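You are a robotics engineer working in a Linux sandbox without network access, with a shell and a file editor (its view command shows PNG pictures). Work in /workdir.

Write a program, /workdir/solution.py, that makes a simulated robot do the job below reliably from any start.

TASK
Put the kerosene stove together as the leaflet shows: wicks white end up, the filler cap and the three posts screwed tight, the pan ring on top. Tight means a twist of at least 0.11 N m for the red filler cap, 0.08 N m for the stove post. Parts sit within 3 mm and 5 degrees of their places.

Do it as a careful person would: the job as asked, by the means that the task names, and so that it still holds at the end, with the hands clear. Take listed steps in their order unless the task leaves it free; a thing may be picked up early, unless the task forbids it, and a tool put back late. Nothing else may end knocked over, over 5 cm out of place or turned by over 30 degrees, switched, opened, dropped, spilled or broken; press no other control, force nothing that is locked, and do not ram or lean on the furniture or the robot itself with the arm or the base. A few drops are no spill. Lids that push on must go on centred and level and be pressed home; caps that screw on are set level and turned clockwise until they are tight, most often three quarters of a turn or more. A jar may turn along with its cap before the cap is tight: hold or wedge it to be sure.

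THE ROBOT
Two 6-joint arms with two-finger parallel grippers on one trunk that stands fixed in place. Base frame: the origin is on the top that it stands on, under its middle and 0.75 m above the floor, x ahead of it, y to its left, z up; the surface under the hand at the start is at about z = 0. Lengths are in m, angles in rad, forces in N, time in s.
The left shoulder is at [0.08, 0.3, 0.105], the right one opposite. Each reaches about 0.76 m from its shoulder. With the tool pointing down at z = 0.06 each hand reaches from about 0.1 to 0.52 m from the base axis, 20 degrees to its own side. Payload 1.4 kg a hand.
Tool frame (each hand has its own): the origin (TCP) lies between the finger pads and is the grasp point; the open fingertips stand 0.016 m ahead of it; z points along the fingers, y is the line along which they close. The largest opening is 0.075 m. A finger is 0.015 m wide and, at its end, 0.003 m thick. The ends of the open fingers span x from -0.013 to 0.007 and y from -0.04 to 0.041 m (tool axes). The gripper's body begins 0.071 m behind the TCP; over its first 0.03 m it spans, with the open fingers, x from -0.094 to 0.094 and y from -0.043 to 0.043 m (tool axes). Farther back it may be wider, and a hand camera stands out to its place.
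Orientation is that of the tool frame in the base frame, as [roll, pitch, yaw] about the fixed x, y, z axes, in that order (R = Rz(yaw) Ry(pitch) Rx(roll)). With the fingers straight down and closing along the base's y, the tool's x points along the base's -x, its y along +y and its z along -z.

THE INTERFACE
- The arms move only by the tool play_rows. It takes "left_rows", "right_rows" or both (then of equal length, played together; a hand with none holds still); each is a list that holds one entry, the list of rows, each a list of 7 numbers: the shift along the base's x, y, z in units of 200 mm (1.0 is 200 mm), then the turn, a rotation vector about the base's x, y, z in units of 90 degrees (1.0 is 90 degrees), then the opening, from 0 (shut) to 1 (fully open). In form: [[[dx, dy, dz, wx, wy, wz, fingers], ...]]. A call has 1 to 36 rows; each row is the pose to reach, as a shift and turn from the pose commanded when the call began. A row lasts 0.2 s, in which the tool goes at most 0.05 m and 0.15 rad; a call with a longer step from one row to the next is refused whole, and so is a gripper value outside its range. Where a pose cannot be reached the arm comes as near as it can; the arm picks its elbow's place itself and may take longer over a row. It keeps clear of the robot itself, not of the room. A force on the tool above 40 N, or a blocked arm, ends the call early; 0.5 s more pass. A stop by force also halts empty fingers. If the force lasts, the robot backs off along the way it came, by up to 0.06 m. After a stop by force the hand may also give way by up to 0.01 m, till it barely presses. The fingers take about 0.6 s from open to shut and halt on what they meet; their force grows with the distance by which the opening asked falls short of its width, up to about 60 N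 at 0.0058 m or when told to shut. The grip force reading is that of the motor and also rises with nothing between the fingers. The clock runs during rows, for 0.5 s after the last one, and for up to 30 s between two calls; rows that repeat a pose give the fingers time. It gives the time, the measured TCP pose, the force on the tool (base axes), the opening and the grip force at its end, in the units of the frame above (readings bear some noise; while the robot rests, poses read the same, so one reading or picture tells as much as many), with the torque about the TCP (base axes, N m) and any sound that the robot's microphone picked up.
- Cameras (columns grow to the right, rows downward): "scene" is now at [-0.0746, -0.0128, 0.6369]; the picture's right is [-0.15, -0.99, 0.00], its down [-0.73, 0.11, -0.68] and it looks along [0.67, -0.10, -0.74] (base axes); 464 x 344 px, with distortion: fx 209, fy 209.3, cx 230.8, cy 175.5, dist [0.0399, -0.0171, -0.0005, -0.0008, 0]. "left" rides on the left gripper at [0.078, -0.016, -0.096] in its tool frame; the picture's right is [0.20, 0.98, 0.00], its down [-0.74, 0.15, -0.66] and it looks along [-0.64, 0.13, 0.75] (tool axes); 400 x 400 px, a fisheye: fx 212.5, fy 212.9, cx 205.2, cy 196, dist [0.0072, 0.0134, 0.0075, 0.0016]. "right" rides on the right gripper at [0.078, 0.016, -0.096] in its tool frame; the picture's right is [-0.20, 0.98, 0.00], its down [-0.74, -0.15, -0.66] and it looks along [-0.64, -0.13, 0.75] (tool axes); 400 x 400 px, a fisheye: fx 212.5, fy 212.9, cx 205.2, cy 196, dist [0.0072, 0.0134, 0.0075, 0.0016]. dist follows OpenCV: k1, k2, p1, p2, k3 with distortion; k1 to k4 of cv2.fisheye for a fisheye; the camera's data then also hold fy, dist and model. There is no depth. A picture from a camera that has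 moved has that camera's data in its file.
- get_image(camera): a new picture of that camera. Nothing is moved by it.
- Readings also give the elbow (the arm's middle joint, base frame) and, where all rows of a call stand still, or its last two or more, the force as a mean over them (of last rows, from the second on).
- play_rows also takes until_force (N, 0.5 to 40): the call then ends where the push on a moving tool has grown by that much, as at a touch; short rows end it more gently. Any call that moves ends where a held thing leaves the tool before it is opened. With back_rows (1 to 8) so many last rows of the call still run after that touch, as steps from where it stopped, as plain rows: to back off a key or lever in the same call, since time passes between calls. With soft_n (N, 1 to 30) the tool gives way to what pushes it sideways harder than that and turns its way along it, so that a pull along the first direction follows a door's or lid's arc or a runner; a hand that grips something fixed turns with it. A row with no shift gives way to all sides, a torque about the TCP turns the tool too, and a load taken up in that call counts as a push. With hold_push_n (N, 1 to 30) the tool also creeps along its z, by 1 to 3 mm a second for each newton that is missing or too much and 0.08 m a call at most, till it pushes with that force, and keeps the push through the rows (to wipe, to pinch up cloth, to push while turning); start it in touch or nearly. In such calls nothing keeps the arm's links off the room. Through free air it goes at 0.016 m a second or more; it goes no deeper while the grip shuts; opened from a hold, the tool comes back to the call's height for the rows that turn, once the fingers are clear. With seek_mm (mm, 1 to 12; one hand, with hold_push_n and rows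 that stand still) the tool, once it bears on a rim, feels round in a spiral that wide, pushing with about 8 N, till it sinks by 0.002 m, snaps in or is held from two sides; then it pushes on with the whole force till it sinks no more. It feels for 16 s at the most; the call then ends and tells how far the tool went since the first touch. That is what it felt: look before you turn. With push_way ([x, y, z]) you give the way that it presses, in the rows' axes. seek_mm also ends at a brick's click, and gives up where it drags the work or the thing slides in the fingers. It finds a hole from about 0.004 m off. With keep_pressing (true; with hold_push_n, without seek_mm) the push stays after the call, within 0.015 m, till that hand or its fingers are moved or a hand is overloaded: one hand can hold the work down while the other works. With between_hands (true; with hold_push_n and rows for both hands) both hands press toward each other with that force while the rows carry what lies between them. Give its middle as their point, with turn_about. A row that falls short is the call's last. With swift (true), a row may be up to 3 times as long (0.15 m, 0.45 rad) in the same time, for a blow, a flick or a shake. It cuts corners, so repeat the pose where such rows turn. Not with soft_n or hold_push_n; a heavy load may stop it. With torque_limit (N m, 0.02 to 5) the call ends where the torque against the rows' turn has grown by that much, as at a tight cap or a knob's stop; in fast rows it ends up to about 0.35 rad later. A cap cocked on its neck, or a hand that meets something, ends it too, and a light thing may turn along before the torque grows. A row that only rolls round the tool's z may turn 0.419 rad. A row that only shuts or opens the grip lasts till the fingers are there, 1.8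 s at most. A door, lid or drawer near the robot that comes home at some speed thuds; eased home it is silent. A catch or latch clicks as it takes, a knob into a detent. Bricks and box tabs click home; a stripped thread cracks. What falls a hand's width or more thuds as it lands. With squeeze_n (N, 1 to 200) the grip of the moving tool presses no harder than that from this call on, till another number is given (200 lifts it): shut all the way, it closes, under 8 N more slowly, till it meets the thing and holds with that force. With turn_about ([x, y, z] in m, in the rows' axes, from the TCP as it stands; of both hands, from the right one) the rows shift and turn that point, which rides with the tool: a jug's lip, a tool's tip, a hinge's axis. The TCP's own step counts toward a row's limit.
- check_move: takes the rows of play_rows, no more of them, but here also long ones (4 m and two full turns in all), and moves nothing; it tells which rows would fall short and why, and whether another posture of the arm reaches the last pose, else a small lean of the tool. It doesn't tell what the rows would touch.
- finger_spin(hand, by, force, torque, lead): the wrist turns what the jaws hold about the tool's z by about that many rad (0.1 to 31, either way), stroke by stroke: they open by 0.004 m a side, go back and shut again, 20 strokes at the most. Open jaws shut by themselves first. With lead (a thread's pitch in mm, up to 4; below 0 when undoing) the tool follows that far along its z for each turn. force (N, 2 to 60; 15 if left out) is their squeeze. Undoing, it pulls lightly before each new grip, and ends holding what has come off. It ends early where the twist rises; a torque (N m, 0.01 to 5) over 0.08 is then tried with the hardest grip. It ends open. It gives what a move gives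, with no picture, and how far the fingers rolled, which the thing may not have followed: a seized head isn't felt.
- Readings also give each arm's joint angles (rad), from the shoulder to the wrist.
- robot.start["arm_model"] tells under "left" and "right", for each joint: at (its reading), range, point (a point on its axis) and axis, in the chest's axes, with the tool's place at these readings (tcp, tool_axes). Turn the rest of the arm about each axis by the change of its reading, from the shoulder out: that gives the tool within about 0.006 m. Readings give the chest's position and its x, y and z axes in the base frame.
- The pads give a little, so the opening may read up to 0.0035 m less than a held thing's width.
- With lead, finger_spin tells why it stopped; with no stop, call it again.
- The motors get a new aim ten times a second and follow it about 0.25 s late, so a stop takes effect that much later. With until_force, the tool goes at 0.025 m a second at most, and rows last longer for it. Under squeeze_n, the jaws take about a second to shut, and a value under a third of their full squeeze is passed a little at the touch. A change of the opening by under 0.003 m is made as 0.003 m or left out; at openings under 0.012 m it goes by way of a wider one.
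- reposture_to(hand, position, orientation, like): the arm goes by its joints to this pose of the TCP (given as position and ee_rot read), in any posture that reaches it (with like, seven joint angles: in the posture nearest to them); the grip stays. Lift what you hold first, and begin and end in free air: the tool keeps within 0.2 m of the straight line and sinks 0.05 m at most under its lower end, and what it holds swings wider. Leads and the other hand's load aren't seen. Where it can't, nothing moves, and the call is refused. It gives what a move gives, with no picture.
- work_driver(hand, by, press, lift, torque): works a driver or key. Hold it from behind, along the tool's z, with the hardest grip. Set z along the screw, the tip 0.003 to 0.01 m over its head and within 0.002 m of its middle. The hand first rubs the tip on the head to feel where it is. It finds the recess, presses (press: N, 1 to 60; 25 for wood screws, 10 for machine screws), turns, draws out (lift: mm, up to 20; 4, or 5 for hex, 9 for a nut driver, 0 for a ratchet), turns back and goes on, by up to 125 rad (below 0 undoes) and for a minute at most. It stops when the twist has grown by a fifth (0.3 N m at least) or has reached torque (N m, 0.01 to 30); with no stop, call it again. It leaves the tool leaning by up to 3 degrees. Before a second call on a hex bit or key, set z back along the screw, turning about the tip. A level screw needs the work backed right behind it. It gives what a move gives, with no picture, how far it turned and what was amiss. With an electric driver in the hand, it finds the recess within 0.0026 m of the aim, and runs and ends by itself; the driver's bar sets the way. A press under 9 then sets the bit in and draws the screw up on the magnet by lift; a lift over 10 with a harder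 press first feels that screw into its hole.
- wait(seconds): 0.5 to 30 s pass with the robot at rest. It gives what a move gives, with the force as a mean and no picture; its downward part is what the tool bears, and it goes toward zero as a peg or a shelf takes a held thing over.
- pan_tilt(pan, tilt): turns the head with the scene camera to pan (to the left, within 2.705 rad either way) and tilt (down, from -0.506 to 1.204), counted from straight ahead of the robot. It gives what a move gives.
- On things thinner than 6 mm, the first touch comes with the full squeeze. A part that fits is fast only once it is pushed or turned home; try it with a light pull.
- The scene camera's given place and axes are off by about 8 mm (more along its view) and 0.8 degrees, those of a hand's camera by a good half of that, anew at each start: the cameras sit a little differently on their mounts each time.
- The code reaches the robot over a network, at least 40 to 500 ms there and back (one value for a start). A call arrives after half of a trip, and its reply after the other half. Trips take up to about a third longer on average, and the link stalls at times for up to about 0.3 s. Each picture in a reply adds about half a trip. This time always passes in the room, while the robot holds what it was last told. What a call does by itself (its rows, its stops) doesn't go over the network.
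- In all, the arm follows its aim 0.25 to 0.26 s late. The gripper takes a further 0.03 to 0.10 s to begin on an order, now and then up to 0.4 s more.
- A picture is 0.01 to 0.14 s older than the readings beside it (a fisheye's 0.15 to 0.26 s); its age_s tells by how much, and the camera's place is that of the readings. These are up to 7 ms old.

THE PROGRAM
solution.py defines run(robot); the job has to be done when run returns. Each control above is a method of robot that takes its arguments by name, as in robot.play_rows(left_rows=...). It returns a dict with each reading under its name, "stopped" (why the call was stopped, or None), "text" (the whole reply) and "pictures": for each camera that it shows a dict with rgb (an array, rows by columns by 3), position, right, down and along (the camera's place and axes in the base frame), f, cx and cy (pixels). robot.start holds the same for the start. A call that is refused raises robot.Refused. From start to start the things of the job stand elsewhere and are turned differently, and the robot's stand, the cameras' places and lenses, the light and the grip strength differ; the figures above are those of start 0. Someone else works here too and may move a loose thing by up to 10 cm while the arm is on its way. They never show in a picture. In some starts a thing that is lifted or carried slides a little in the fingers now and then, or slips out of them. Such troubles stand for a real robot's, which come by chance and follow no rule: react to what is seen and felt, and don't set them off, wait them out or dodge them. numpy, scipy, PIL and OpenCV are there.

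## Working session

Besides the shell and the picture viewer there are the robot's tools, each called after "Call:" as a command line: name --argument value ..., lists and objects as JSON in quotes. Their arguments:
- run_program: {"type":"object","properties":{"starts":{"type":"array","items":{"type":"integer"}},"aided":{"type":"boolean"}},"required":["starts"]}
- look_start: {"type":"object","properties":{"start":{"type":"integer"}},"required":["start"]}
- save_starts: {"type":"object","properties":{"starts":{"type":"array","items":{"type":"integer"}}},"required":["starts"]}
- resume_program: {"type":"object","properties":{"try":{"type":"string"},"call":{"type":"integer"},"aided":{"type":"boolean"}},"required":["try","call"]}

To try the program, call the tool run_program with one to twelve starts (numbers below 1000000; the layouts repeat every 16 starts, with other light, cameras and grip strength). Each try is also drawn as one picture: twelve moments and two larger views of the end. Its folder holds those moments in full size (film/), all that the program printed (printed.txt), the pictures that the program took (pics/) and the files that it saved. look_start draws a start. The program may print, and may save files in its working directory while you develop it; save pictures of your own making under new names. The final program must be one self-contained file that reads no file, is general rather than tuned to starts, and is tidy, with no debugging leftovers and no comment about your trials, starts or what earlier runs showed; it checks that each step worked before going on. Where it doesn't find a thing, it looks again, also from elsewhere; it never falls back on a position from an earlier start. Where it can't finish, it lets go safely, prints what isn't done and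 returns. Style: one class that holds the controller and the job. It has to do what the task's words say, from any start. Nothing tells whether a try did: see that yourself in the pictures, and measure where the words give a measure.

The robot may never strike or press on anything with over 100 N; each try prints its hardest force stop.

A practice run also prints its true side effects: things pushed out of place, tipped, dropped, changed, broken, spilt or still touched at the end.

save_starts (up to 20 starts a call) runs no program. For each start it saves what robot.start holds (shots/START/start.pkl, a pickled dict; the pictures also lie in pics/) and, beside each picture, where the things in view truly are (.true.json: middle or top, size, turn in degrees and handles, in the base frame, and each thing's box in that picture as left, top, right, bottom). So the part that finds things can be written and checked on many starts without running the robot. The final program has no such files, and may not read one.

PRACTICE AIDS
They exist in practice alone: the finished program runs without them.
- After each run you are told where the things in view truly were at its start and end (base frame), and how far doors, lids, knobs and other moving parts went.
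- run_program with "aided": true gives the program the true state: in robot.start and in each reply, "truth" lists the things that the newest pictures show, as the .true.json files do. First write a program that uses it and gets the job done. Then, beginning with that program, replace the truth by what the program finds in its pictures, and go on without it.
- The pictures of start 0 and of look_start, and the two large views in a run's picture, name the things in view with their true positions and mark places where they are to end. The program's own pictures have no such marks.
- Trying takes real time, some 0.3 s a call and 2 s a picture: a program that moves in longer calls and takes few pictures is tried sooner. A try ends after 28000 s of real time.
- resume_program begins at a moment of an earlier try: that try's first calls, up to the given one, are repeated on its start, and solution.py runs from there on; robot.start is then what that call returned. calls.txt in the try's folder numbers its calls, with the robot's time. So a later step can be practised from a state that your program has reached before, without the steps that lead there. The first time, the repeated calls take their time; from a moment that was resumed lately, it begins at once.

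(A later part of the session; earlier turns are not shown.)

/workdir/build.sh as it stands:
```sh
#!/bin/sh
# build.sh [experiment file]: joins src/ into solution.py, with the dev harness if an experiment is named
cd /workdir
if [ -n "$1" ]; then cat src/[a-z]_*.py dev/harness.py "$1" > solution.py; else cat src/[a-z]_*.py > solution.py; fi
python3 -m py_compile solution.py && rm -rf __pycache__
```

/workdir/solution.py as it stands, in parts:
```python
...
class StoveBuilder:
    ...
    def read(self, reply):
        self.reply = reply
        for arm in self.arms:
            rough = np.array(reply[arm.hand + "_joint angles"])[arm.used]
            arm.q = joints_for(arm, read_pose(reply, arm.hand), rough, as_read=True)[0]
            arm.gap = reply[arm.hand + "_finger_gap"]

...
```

```bash
cd /workdir && ./build.sh && python3 - <<'EOF'
import ast,re,collections
s=open('solution.py').read(); T=ast.parse(s)
names=[n.name for n in ast.walk(T) if isinstance(n,ast.FunctionDef)]+[t.id for n in T.body if isinstance(n,ast.Assign) for t in n.targets if isinstance(t,ast.Name)]
for n in names:
    if len(re.findall(r'\b'+n+r'\b',s))<2: print('unused',n)
for f in ast.walk(T):
    if isinstance(f,ast.FunctionDef):
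        st={n.id for n in ast.walk(f) if isinstance(n,ast.Name) and isinstance(n.ctx,ast.Store)}|{a.arg for a in f.args.args}; ld={n.id for n in ast.walk(f) if isinstance(n,ast.Name) and isinstance(n.ctx,ast.Load)}
        if st-ld-{'_'}: print(f.name,'unused local',st-ld-{'_'})
kw={k.arg for n in ast.walk(T) if isinstance(n,ast.Call) and getattr(n.func,'id','')=='Data' for k in n.keywords if k.arg}|{n.attr for n in ast.walk(T) if isinstance(n,ast.Attribute) and isinstance(n.ctx,ast.Store)}
ld={n.attr for n in ast.walk(T) if isinstance(n,ast.Attribute) and isinstance(n.ctx,ast.Load)}
print('attrs never read',kw-ld)
print('no docstring',[f.name for f in ast.walk(T) if isinstance(f,ast.FunctionDef) and not ast.get_docstring(f)])
EOF
awk 'length>120' solution.py | wc -l; for f in src/*.py; do awk -v f=$f 'length>120 {print f":"NR": "$0}' $f; done | cut -c5-
```

```text
unused run
unused __init__
grips unused local {'self'}
balls unused local {'self'}
bearing unused local {'self'}
posture unused local {'self'}
grip_spread unused local {'self'}
dip unused local {'self'}
attrs never read set()
no docstring ['unit', 'polar', 'turn', 'make_pose', 'yawed', 'spot', 'yaw_of', 'inverse', 'placed', 'within', 'moved', 'raised', 'move_between', 'camera_pose', 'to_pixels', 'project', 'sample', 'in_sight', 'shape', 'fin_lines', 'across', 'best_pose', 'read_pose', 'make_arm', 'true_chain', 'tool_pose', 'eye_pose', 'jacobian', 'hand_balls', 'best_yaw', 'run', 'steps', 'line', 'misfit', '__init__', 'other', 'read', 'grips', 'trace', 'set_fingers', 'world', 'bearing', 'park', 'add_loose', 'survey', 'let_go', 'forget', 'lacks', 'near', 'angle']
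61
a_geom.py:59:     return points @ np.swapaxes(pose[..., :3, :3], -1, -2) + (spot(pose) if pose.ndim == 2 else spot(pose)[..., None, :])
b_shapes.py:7:     return Data(x=at[0], y=at[1], z0=z0, z1=z1, r0=r0, r1=r1 or r0, bore0=bore[0], bore1=bore[1], edges=edges, solid=solid)
b_shapes.py:41:     "narrow": shape([drum(0, 0.0845, 0.0265, bore=(0.0253, 0.0253), edges="si"), drum(0, 0.0845, 0.0274, edges="bt", solid=False)]),
b_shapes.py:42:     "wide": shape([drum(0, 0.0846, 0.048, bore=(0.047, 0.047), edges="si"), drum(0, 0.0846, 0.0489, edges="bt", solid=False)]),
b_shapes.py:49:     "ring": shape([drum(0, 0.003, 0.1043, bore=(0.0747, 0.0747), edges="t"), drum(0, 0.003, 0.0747, edges="t", solid=False)]
b_shapes.py:66:         near = (np.hypot(local[:, 0], local[:, 1]) < body.shape.radius + 0.08) & (local[:, 2] < body.shape.height + 0.08)
c_fit.py:73:         total[i:i + 1000] = (seen[..., 0] * (n[..., 0] ** 2 - n[..., 1] ** 2) + 2 * seen[..., 1] * n[..., 0] * n[..., 1]).sum(1)
c_fit.py:80:     z, aside = [values.ravel() for values in np.meshgrid(np.arange(-0.002, 0.059, 0.004), [-0.007, -0.0025, 0.0025, 0.007])]
c_fit.py:82:     points = placed(body.pose, np.outer(z, UP) + np.outer(aside, np.cross(UP, toward)) + np.outer(0.004 * inside, toward))
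c_fit.py:93:         total += sample((view.brass - 0.5) * view.free, project(view, placed(changes, points))) @ np.where(brass, 2.0, -1.0)
c_fit.py:130:     return np.diag([shift, shift, shift if rise is None else rise, lean, lean, lean if yaw is None else yaw]) ** 2 + 1e-12 * AXES
c_fit.py:155:                 pull = np.stack([((project(view, points + 1e-5 * e) - pixels) * normals).sum(1) for e in np.eye(3)], 1) / 1e-5
c_fit.py:189:     fit(views, [body], [spread()] * len(views) + [covariance * max(1, best @ best / 6)], world, (2.5, 2, 1.5, 1.5), believed)
d_arm.py:34:     arm = Data(hand=hand, side=1 if hand == "left" else -1, used=used, rest=model["at"][used], limits=model["range"][used].T,
d_arm.py:56:     return steps[..., 5, :, :] @ arm.tool, (rots @ arm.pivots[..., None])[..., 0] + spot(steps), (rots @ arm.axes[..., None])[..., 0]
d_arm.py:62:     pose, pivots, axes = chain(arm, q + arm.errors[0] - arm.errors[1] * np.cross(axes, weight[..., None, :] - pivots)[..., 2])
d_arm.py:83:     upper, fore, both = [np.linalg.norm(pivots[..., a, :] - pivots[..., b, :], axis=-1) for a, b in ((1, 2), (2, 3), (1, 3))]
d_arm.py:84:     return np.min([np.minimum(q - arm.limits[0], arm.limits[1] - q).min(-1), 4 * (ahead - 0.07), 12 * (upper + fore - both)], 0)
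e_find.py:28:     tank.pose = best_pose(tank, moved(tank.pose, grid((AXES[0], 0.016, 0.002), (AXES[1], 0.016, 0.002))), [view], [], 0.7, 2)
e_find.py:30:     fittings = placed(trials, np.vstack([NECK + polar(0.006, ring[::3]), LEVER, *(STUDS + polar(0.004, ring[::6, None]))]))
e_find.py:41:     scores = [sum(agreement(view, *shown(trial, view, [], spacing), np.eye(4)[None], 0.7)[0] for view in views) for trial in trials]
e_find.py:46:     """Corrects a camera's pose, which may be off by the given angle, by the tank and other marks; tells whether it could."""
e_find.py:96:             weights = np.array([brass, ~brass]) * in_sight(view, points) * 0.15 ** 2 / ((points - spot(view.pose)) ** 2).sum(1)
e_find.py:109:     fit(views, [body], [spread(0.001 * (len(views) > 1)) for _ in views] + [spread(0.003, rise=0, yaw=0.03)], world, (3, 2, 1.5))
e_find.py:116:     places = places[distance_to([body for body in world if body.kind != "rack"], places + 0.01 * UP) > min(0.8 * size + 0.004, 0.05)]
e_find.py:149:             places = spots + np.outer((sample(heights, points[..., :2] / 0.002 + 400, cv2.INTER_NEAREST) - points[..., 2]).max(1), UP)
f_parts.py:7: SEARCH_POSTS = [(aside, *rest) for aside in (-55, -30, -5, 20) for rest in ((0.19, 0.19, 12), (0.26, 0.25, 27), (0.35, 0.22, 24))]
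f_parts.py:24:     return Data(name=name, height=height, width=width, opening=opening, release=(width + opening) / 2, play=play, wall=wall,
f_parts.py:25:                 pitches=np.array(pitches) * DEG, over=over, entry=entry, rest=rest, seat=seat, squeeze=squeeze, levers=levers,
f_parts.py:30:     "cap": way_of_holding("filler cap", 0.013, 0.029, 0.048, (20, 26, 32), (0.1, 0.072, 0.066, 0.06), 0.0008, turns=(3, 1)),
f_parts.py:33:     "wide": way_of_holding("wide sleeve", 0.076, 0.0028, 0.022, (34, 39, 45), (0.2, 0.107, 0.1, 0.1), 0.0012, wall=0.048,
f_parts.py:35:     "spreader": way_of_holding("flame spreader", 0.021, 0.0145, 0.032, (22, 28, 34), (0.215, 0.185, 0.178, 0.178), 0.001),
f_parts.py:36:     "post": way_of_holding("post", 0.124, 0.015, 0.040, (28, 35, 42, 50), (0.105, 0.0765, 0.069, 0.0636), 0.0007, turns=(4, 0.4)),
f_parts.py:37:     "shield": way_of_holding("heat shield", 0.086, 0.003, 0.022, (42, 46, 50), (0.228, 0.107, 0.1, 0.1), 0.0012, wall=0.0605,
f_parts.py:39:     "ring": way_of_holding("pan ring", 0.014, 0.004, 0.024, (35, 39, 43, 47), (0.243, 0.2156, 0.2017, 0.2017), 0.0007, squeeze=60,
g_move.py:42:                 name, arm.held, arm.aim = HOLDS[arm.held.kind].name, None, arm.q if reply["stopped"] else aims[i:i + 36][-1]
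g_move.py:58:                                             orientation=self.reply[arm.hand + "_ee_rot"], like=self.reply[arm.hand + "_joint angles"])
h_look.py:48:         posts = [(arm, self.posture(arm, arm.side * aside * DEG, *rest)) for arm in self.arms for aside, *rest in SEARCH_POSTS]
h_look.py:60:         """Searches the board for a part that isn't where it was, from more sides at each attempt; lists what it found."""
h_look.py:74:         turns, backs, ups, pitches = grid((AXES[0], 60, 15), (AXES[1], 0.045, 0.03), (AXES[2], 0.06, 0.03), (AXES[3], 15, 10))[:, :4].T
h_look.py:82:         crossing = np.abs(np.cross(unit(sight * [1, 1, 0]), unit((focus - spot(eye_pose(self.other(arm), other_q[0]))) * [1, 1, 0]))[:, 2])
h_look.py:85:                  - 0.1 * np.maximum(np.abs(np.arctan2(local[:, 1], local[:, 2]) / DEG) - 25, 0) - 10 * np.maximum(0.15 - margin, 0))
h_look.py:89:         score = score[best] - 100 * np.maximum(0.02 - np.min([self.elbow_room(arm, q[best], local, each) for each in other_q], 0), 0)
h_look.py:98:         """A picture from a hand whose camera's pose is corrected by the stove's outline, of which a part may hide some."""
h_look.py:104:         view.sure = register(view, marks, self.loose + [make_body(body.kind, body.pose, 0.003) for body in screens], span)
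h_look.py:118:         self.shift_stove(moved(self.tank.pose, np.sum([move_between(self.tank.pose, pose) for pose in poses + [self.tank.pose]], 0) / (len(poses) + 0.5)))
h_look.py:126:             tank = find_tank(make_view(self.robot.get_image(camera="scene")["pictures"]["scene"]), yaw_of(self.tank.pose), 45 * DEG)
h_look.py:134:         """The covariance of a held part's pose: it slides and swings between the fingers more easily than across them."""
h_look.py:138:         swings = np.c_[np.cross(tool[:3, :3].T, lever), tool[:3, :3].T] * [[0.006 + 0.2 * hold.wall], [0.02], [0.006 + 0.2 * hold.wall]]
i_hand.py:29:                 putting = self.ease(arm, self.tank.pose @ sites, grip, (hold.rest, hold.entry + 0.01, hold.over), hold.release, body)
i_hand.py:36:                 score = min(taking.max(), putting[best]) + 0.2 * (taking.max() + putting[best]) + min(2 * arm.side * spot(body.pose)[1], 0.2)
i_hand.py:37:                 options.append(Data(score=score, arm=arm, body=body, grip=grip, turn=turns[taking.argmax()], site=sites[best],
i_hand.py:68:         level = HOLDS[arm.held.kind].over if np.hypot(*foot[:2]) < 0.12 else spot(arm.held.origin)[2] - BOARD_LEVEL + 0.045
i_hand.py:76:         """The joint angles that lower the part by the shoulder alone, which keeps it in line better than all joints do."""
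i_hand.py:90:             height = np.clip(within(self.tank.pose, spot(arm.held.pose))[2] - hold.entry, hold.hover - 0.006, hold.hover)
i_hand.py:149:         """Swings the hand round a screwed part's axis, to an angle from the middle of its sweep; tells how far it went."""
i_hand.py:185:             angle = self.stroke(plan, plan.sweep if body.turned < hold.thread else 60 * DEG, 1.2, squeeze_n=30, torque_limit=TIGHT)
j_job.py:26:         faults = miss[2] > 0.003, miss[2] + lean * body.shape.radius > 0.005, lean > 4 * DEG, np.hypot(*miss[:2]) > 0.007
j_job.py:44:         plan = max((self.plan(arm, body, site) for arm in self.arms for body in there or found or bodies), key=lambda plan: plan.score)
j_job.py:50:             plan.body.pose, plan.turn = self.tank.pose @ raised(plan.site, within(self.tank.pose, spot(plan.body.pose))[2]), np.eye(4)
j_job.py:115:             print(f"Stopped: {trouble}. Not fitted:", ", ".join(HOLDS[kind].name for kind, _ in STEPS[len(self.fitted):]))
```

```bash
cd /workdir && cat dev/t_fake.py | cut -c1-260; cat dev/r1.py | cut -c1-260; cat dev/sub.py
```

```text
import sys,os,pickle
n=int(sys.argv[1]); d=f'/workdir/tmp/f/start{n}'; os.makedirs(d,exist_ok=True); os.chdir(d); os.system('rm -f log.txt *.pkl')
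exec(compile(open('/workdir/solution.py').read(),'/workdir/solution.py','exec')); exec(open('/workdir/dev/fake.py').read())
def register(view,*a): view.doubt=spread(.001,.002); view.matched=view.visible=100; return True
def track(body,views,*a):
    for x in [body]+views: x.doubt=spread(.001,.002); x.matched=x.visible=100
def certainty(*a): return .9
StoveBuilder.grips=lambda *a:True
StoveBuilder.survey=lambda b,v:known_layout(b)
F=Fake(pickle.load(open(f'/workdir/shots/{n}/start.pkl','rb'))); run(F); print('rows',F.rows)
def segd(a,b,c,d):
    s=np.linspace(0,1,9)[:,None]; return cdist(a+s*(b-a),c+s*(d-c)).min()
def parts(arm,q):
    pose,piv,_=chain(arm,q); cam=placed(pose,np.array([[-0.045,0,-0.064],[-0.045,0,-0.17],[0,0,0.],[0,0,-.07]]))
    return dict(fore=(piv[2],piv[3]),wr=(piv[3],piv[4]),hand=(cam[1],cam[0]),fing=(cam[3],cam[2]))
A={h:make_arm(F.start,h) for h in F.pose}; best={}
for i,(c,h,P) in enumerate(F.trail):
    A[h].q=joints_for(A[h],P,A[h].q,as_read=True)[0]
    X,Y=[parts(a,a.q) for a in A.values()]
    for k in X:
        for j in Y:
            d=round(1000*segd(*X[k],*Y[j])); key='-'.join(sorted((k,j)))
            if d<best.get(key,(999,))[0]: best[key]=(d,c)
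print(best)
# replays find_held and check_seat of logged runs with the present code: r1.py RUNGLOB kinds [v]
exec(open('/workdir/dev/w.py').read()); import re,builtins
kinds=sys.argv[2].split(','); verbose=len(sys.argv)>3; rng=np.random.default_rng(1)
said=[]; print=lambda *a,**k: said.append(' '.join(map(str,a))); P=builtins.print
REG=[]; _reg=register
def register(view,*a):
    r=_reg(view,*a); REG.append('%s%d/%d'%('' if r else 'U',view.matched,view.visible)); return r
CERT=[]; _cert=certainty
def certainty(body,*a):
    r=_cert(body,*a); CERT.append((r,body.pose)); return r
def true_of(b,body,T):
    tank=[t for t in T if t['name']=='stove tank']; C=[t for t in T if NAMES.get(t['name'])==body.kind]
    if not tank or not C: return None
    R=yawed(-(tank[0]['yaw']+90)*DEG)[:2,:2]; c=np.array(tank[0]['centre'][:2]); me=within(b.tank.pose,placed(body.pose,UP*body.shape.height/2))
    t=min(C,key=lambda t:np.linalg.norm(R@(t['centre'][:2]-c)-me[:2])); return np.r_[R@(t['centre'][:2]-c),t['centre'][2]-.009-.0095*(body.kind=='ring')],t['tilt']
ERR={}; SHOW=os.environ.get('SHOW','').split(','); IMS=[]; LAB=[]; SEEN=[]; _see=StoveBuilder.see_stove
def see(b,*a,**k): v=_see(b,*a,**k); SEEN[:]=SEEN[-1:]+[v]; return v
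StoveBuilder.see_stove=see
def maybe(run,n,b,body):
    if f'{run[9:]}@{n}' in SHOW:
        for v in SEEN:
            v.rgb=v.rgb*(0.7+0.3*v.free[...,None]); w=[x for x in b.world() if x is not body]; P('eye',mm(np.r_[within(b.tank.pose,spot(v.pose)),0,0,0])[:3],'vs kin',mm(move_between(eye_pose(v.arm,v.q),v.pose)))
            c=placed(body.pose,UP*body.shape.height/2); r=int(np.clip(1.3*max(body.shape.radius,body.shape.height/2)*212/np.linalg.norm(c-spot(v.pose))+15,45,190)); IMS.append(draw(v,[body,b.tank]+[x for x in b.fitted if x.kind!='wick' and x is not body],[body
        show(np.array(IMS)[np.r_[0:len(IMS):2,1:len(IMS):2]],len(IMS)//2,[LAB[i] for i in np.r_[0:len(IMS):2,1:len(IMS):2]])
for run in sorted(glob.glob(f'/workdir/runs/{sys.argv[1]}')):
    run=os.path.basename(run); S=stream(f'/workdir/runs/{run}/log.pkl'); st=next(S); LOG={n:(name,kw,o) for n,name,kw,o in S}
    text=open(f'/workdir/runs/{run}/log.txt').read().split('\n'); num=lambda l:int(l[1:l.index(']')])
    picks=[(num(l),l.split()[3],l.split()[4],float(l.split()[8])*DEG) for l in text if '=== PICK' in l]; cps={num(l):int(l.split('step')[1]) for l in text if 'checkpoint step' in l}
    b=builder(run,'step7'); first=[n for n in cps if cps[n]==7][0]; cursor=[0]
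    def goto(n):
        while 'left_position' not in LOG[n][2]: n-=1
        b.read(LOG[n][2])
    def image(camera):
        for k in (cursor[0],cursor[0]-1,cursor[0]+1):
            name,kw,o=LOG[k]
            if name=='get_image' and kw['camera']==camera: return {'pictures':{camera:{**o['pictures'][camera],'rgb':cv2.imdecode(o['pictures'][camera]['rgb'],1)}}}
    b.robot=Data(get_image=image); last=None
    def truth_at(n):
        out=[]
        for k in (n,n-1): out+=[t for t in LOG[k][2].get('truth') or []]
        return out
    for n,tag,views,bodies,world in stream(f'/workdir/runs/{run}/views.pkl'):
        if tag=='pick': picked=(n,bodies[0].pose)
        if n<=first or tag=='pick': continue
        kind=bodies[0].kind; pick=[p for p in picks if p[0]<n][-1]; step=cps[max(c for c in cps if c<n)]; arm=b.arms[pick[2]=='right']
        if len(b.fitted)>step: continue
        if tag=='held' and kind not in kinds: continue
        goto(n)
        if tag=='seat':
            for a in b.arms: a.held=None; a.bias=np.eye(4)
            if b.fitted and last is None: pass
            site=make_pose(STEPS[step][1]*[1,1,0]); cursor[0]=n
            if kind in('post','ring'): site=site@yawed(yaw_of(inverse(world[0].pose)@bodies[0].pose)+(.1*rng.normal() if kind=='post' else 0))
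            if kind=='ring': site=yawed(np.round(yaw_of(site)/(120*DEG))*120*DEG)
            b.loose=[make_body(x.kind,x.pose) for x in world[1:] if np.hypot(*within(world[0].pose,spot(x.pose))[:2])>.12]
            plan=Data(body=make_body(kind,np.eye(4)),site=site,screwed=True,arm=arm); REG.clear(); CERT.clear(); said.clear(); seat=b.tank.pose@raised(site,HOLDS[kind].seat)
            ok=b.check_seat(plan); maybe(run,n,b,make_body(kind,CERT[-1][1])); t=true_of(b,plan.body,truth_at(n))
            if kind in kinds: P(run[9:],n,'SEAT',kind,ok,' '.join(REG),'|',' | '.join('%.2f %s'%(c,mm(move_between(seat,p))) for c,p in CERT),'| true',t and ((t[0]-np.r_[spot(site)[:2],HOLDS[kind].seat+plan.body.shape.height/2])*1000).round(),t and t[1])
            if not ok and step+1 in cps.values() and not any(c>n and cps[c]==step for c in cps) and not any(n<p[0]<[c for c in cps if cps[c]==step+1][0] for p in picks):
                plan.body.pose=seat; b.forget(plan.body); b.fitted.append(plan.body)
            last=None; continue
        b.loose=[make_body(x.kind,x.pose) for x in world[1:] if np.hypot(*within(world[0].pose,spot(x.pose))[:2])>.12]
        if last!=pick:
            last=pick; arm.bias=np.eye(4); b.other(arm).held=None; arm.held=make_body(kind,bodies[0].pose)
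            hold=HOLDS[kind]; goto(picked[0]); G=inverse(tool_pose(arm))@picked[1]
            spots=[(polar(0.058,FINS[0],hold.height),FINS[0]+flip) for flip in (0,np.pi)] if kind=='ring' else [([0,s*hold.wall,hold.height],0.) for s in (-1,1)]
            g=min([inverse(pointing(p,h,pick[3])@make_pose(-PINCH)) for p,h in spots],key=lambda g:np.abs(g-G).sum()); arm.grip=moved(g,move_between(g,G)*[1,0,1,0,1,0])
            ims=[k for k in range(pick[0],n-1) if k in LOG and LOG[k][0]=='get_image']
            own=[k for k in ims if LOG[k][1]['camera']==arm.hand][-1]; side=[k for k in ims if LOG[k][1]['camera']==b.other(arm).hand and k<own][-1]
            cursor[0]=side; goto(side); arm.held.pose=tool_pose(arm)@arm.grip; behind=b.see_stove(b.other(arm)); b.follow_stove([behind]); cursor[0]=own; goto(own); before=b.look(arm); arm.held.pose=tool_pose(arm)@arm.grip
            if hold.over>hold.entry+.04: track(arm.held,[before],b.world(),b.grip_spread(arm)); arm.grip=inverse(tool_pose(arm))@arm.held.pose
            goto(n)
        cursor[0]=n; REG.clear(); g0=arm.grip
        try: r=b.find_held(arm,before,behind)
        except RuntimeError as e: P(run[9:],n,kind,e); continue
        if f'{run[9:]}@{n}' in SHOW:
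            for v,o in zip(r,views): P('DBG',n,'pose new-old',mm(move_between(o.pose,v.pose)),'support new %.0f old %.0f'%tuple(support(arm.held,np.array([arm.held.pose,bodies[0].pose]),[v],b.world(),.8)),'prior->new',mm(move_between(tool_pose(arm)@g0,arm.held
        maybe(run,n,b,arm.held); t=true_of(b,arm.held,truth_at(n)); me=within(b.tank.pose,placed(arm.held.pose,UP*arm.held.shape.height/2)); old=within(world[0].pose,placed(bodies[0].pose,UP*arm.held.shape.height/2))
        if t:
            e,eo=(me-t[0])*1000,(old-t[0])*1000; ERR.setdefault((kind,'hover' if t[0][2]-arm.held.shape.height/2>HOLDS[kind].entry+.002 else 'down'),[]).append(np.r_[e,eo])
            if verbose or np.hypot(*e[:2])>2.5: P(run[9:],n,kind,arm.hand,' '.join(REG),[(v.matched,v.visible) for v in r],'err',e.round(1),'tilt %.1f true %d'%(np.arccos(arm.held.pose[2,2])/DEG,t[1]),'bias',mm(move_between(inverse(arm.bias)@r[0].pose,r[0].pos
pickle.dump(ERR,open('/workdir/tmp/err_%s.pkl'%sys.argv[1].replace('*','x'),'wb'))
def sub(path, *pairs):
    s=open(path).read()
    for a,b in pairs:
        assert s.count(a)==1,(path,a,s.count(a))
        s=s.replace(a,b)
    open(path,'w').write(s)
```

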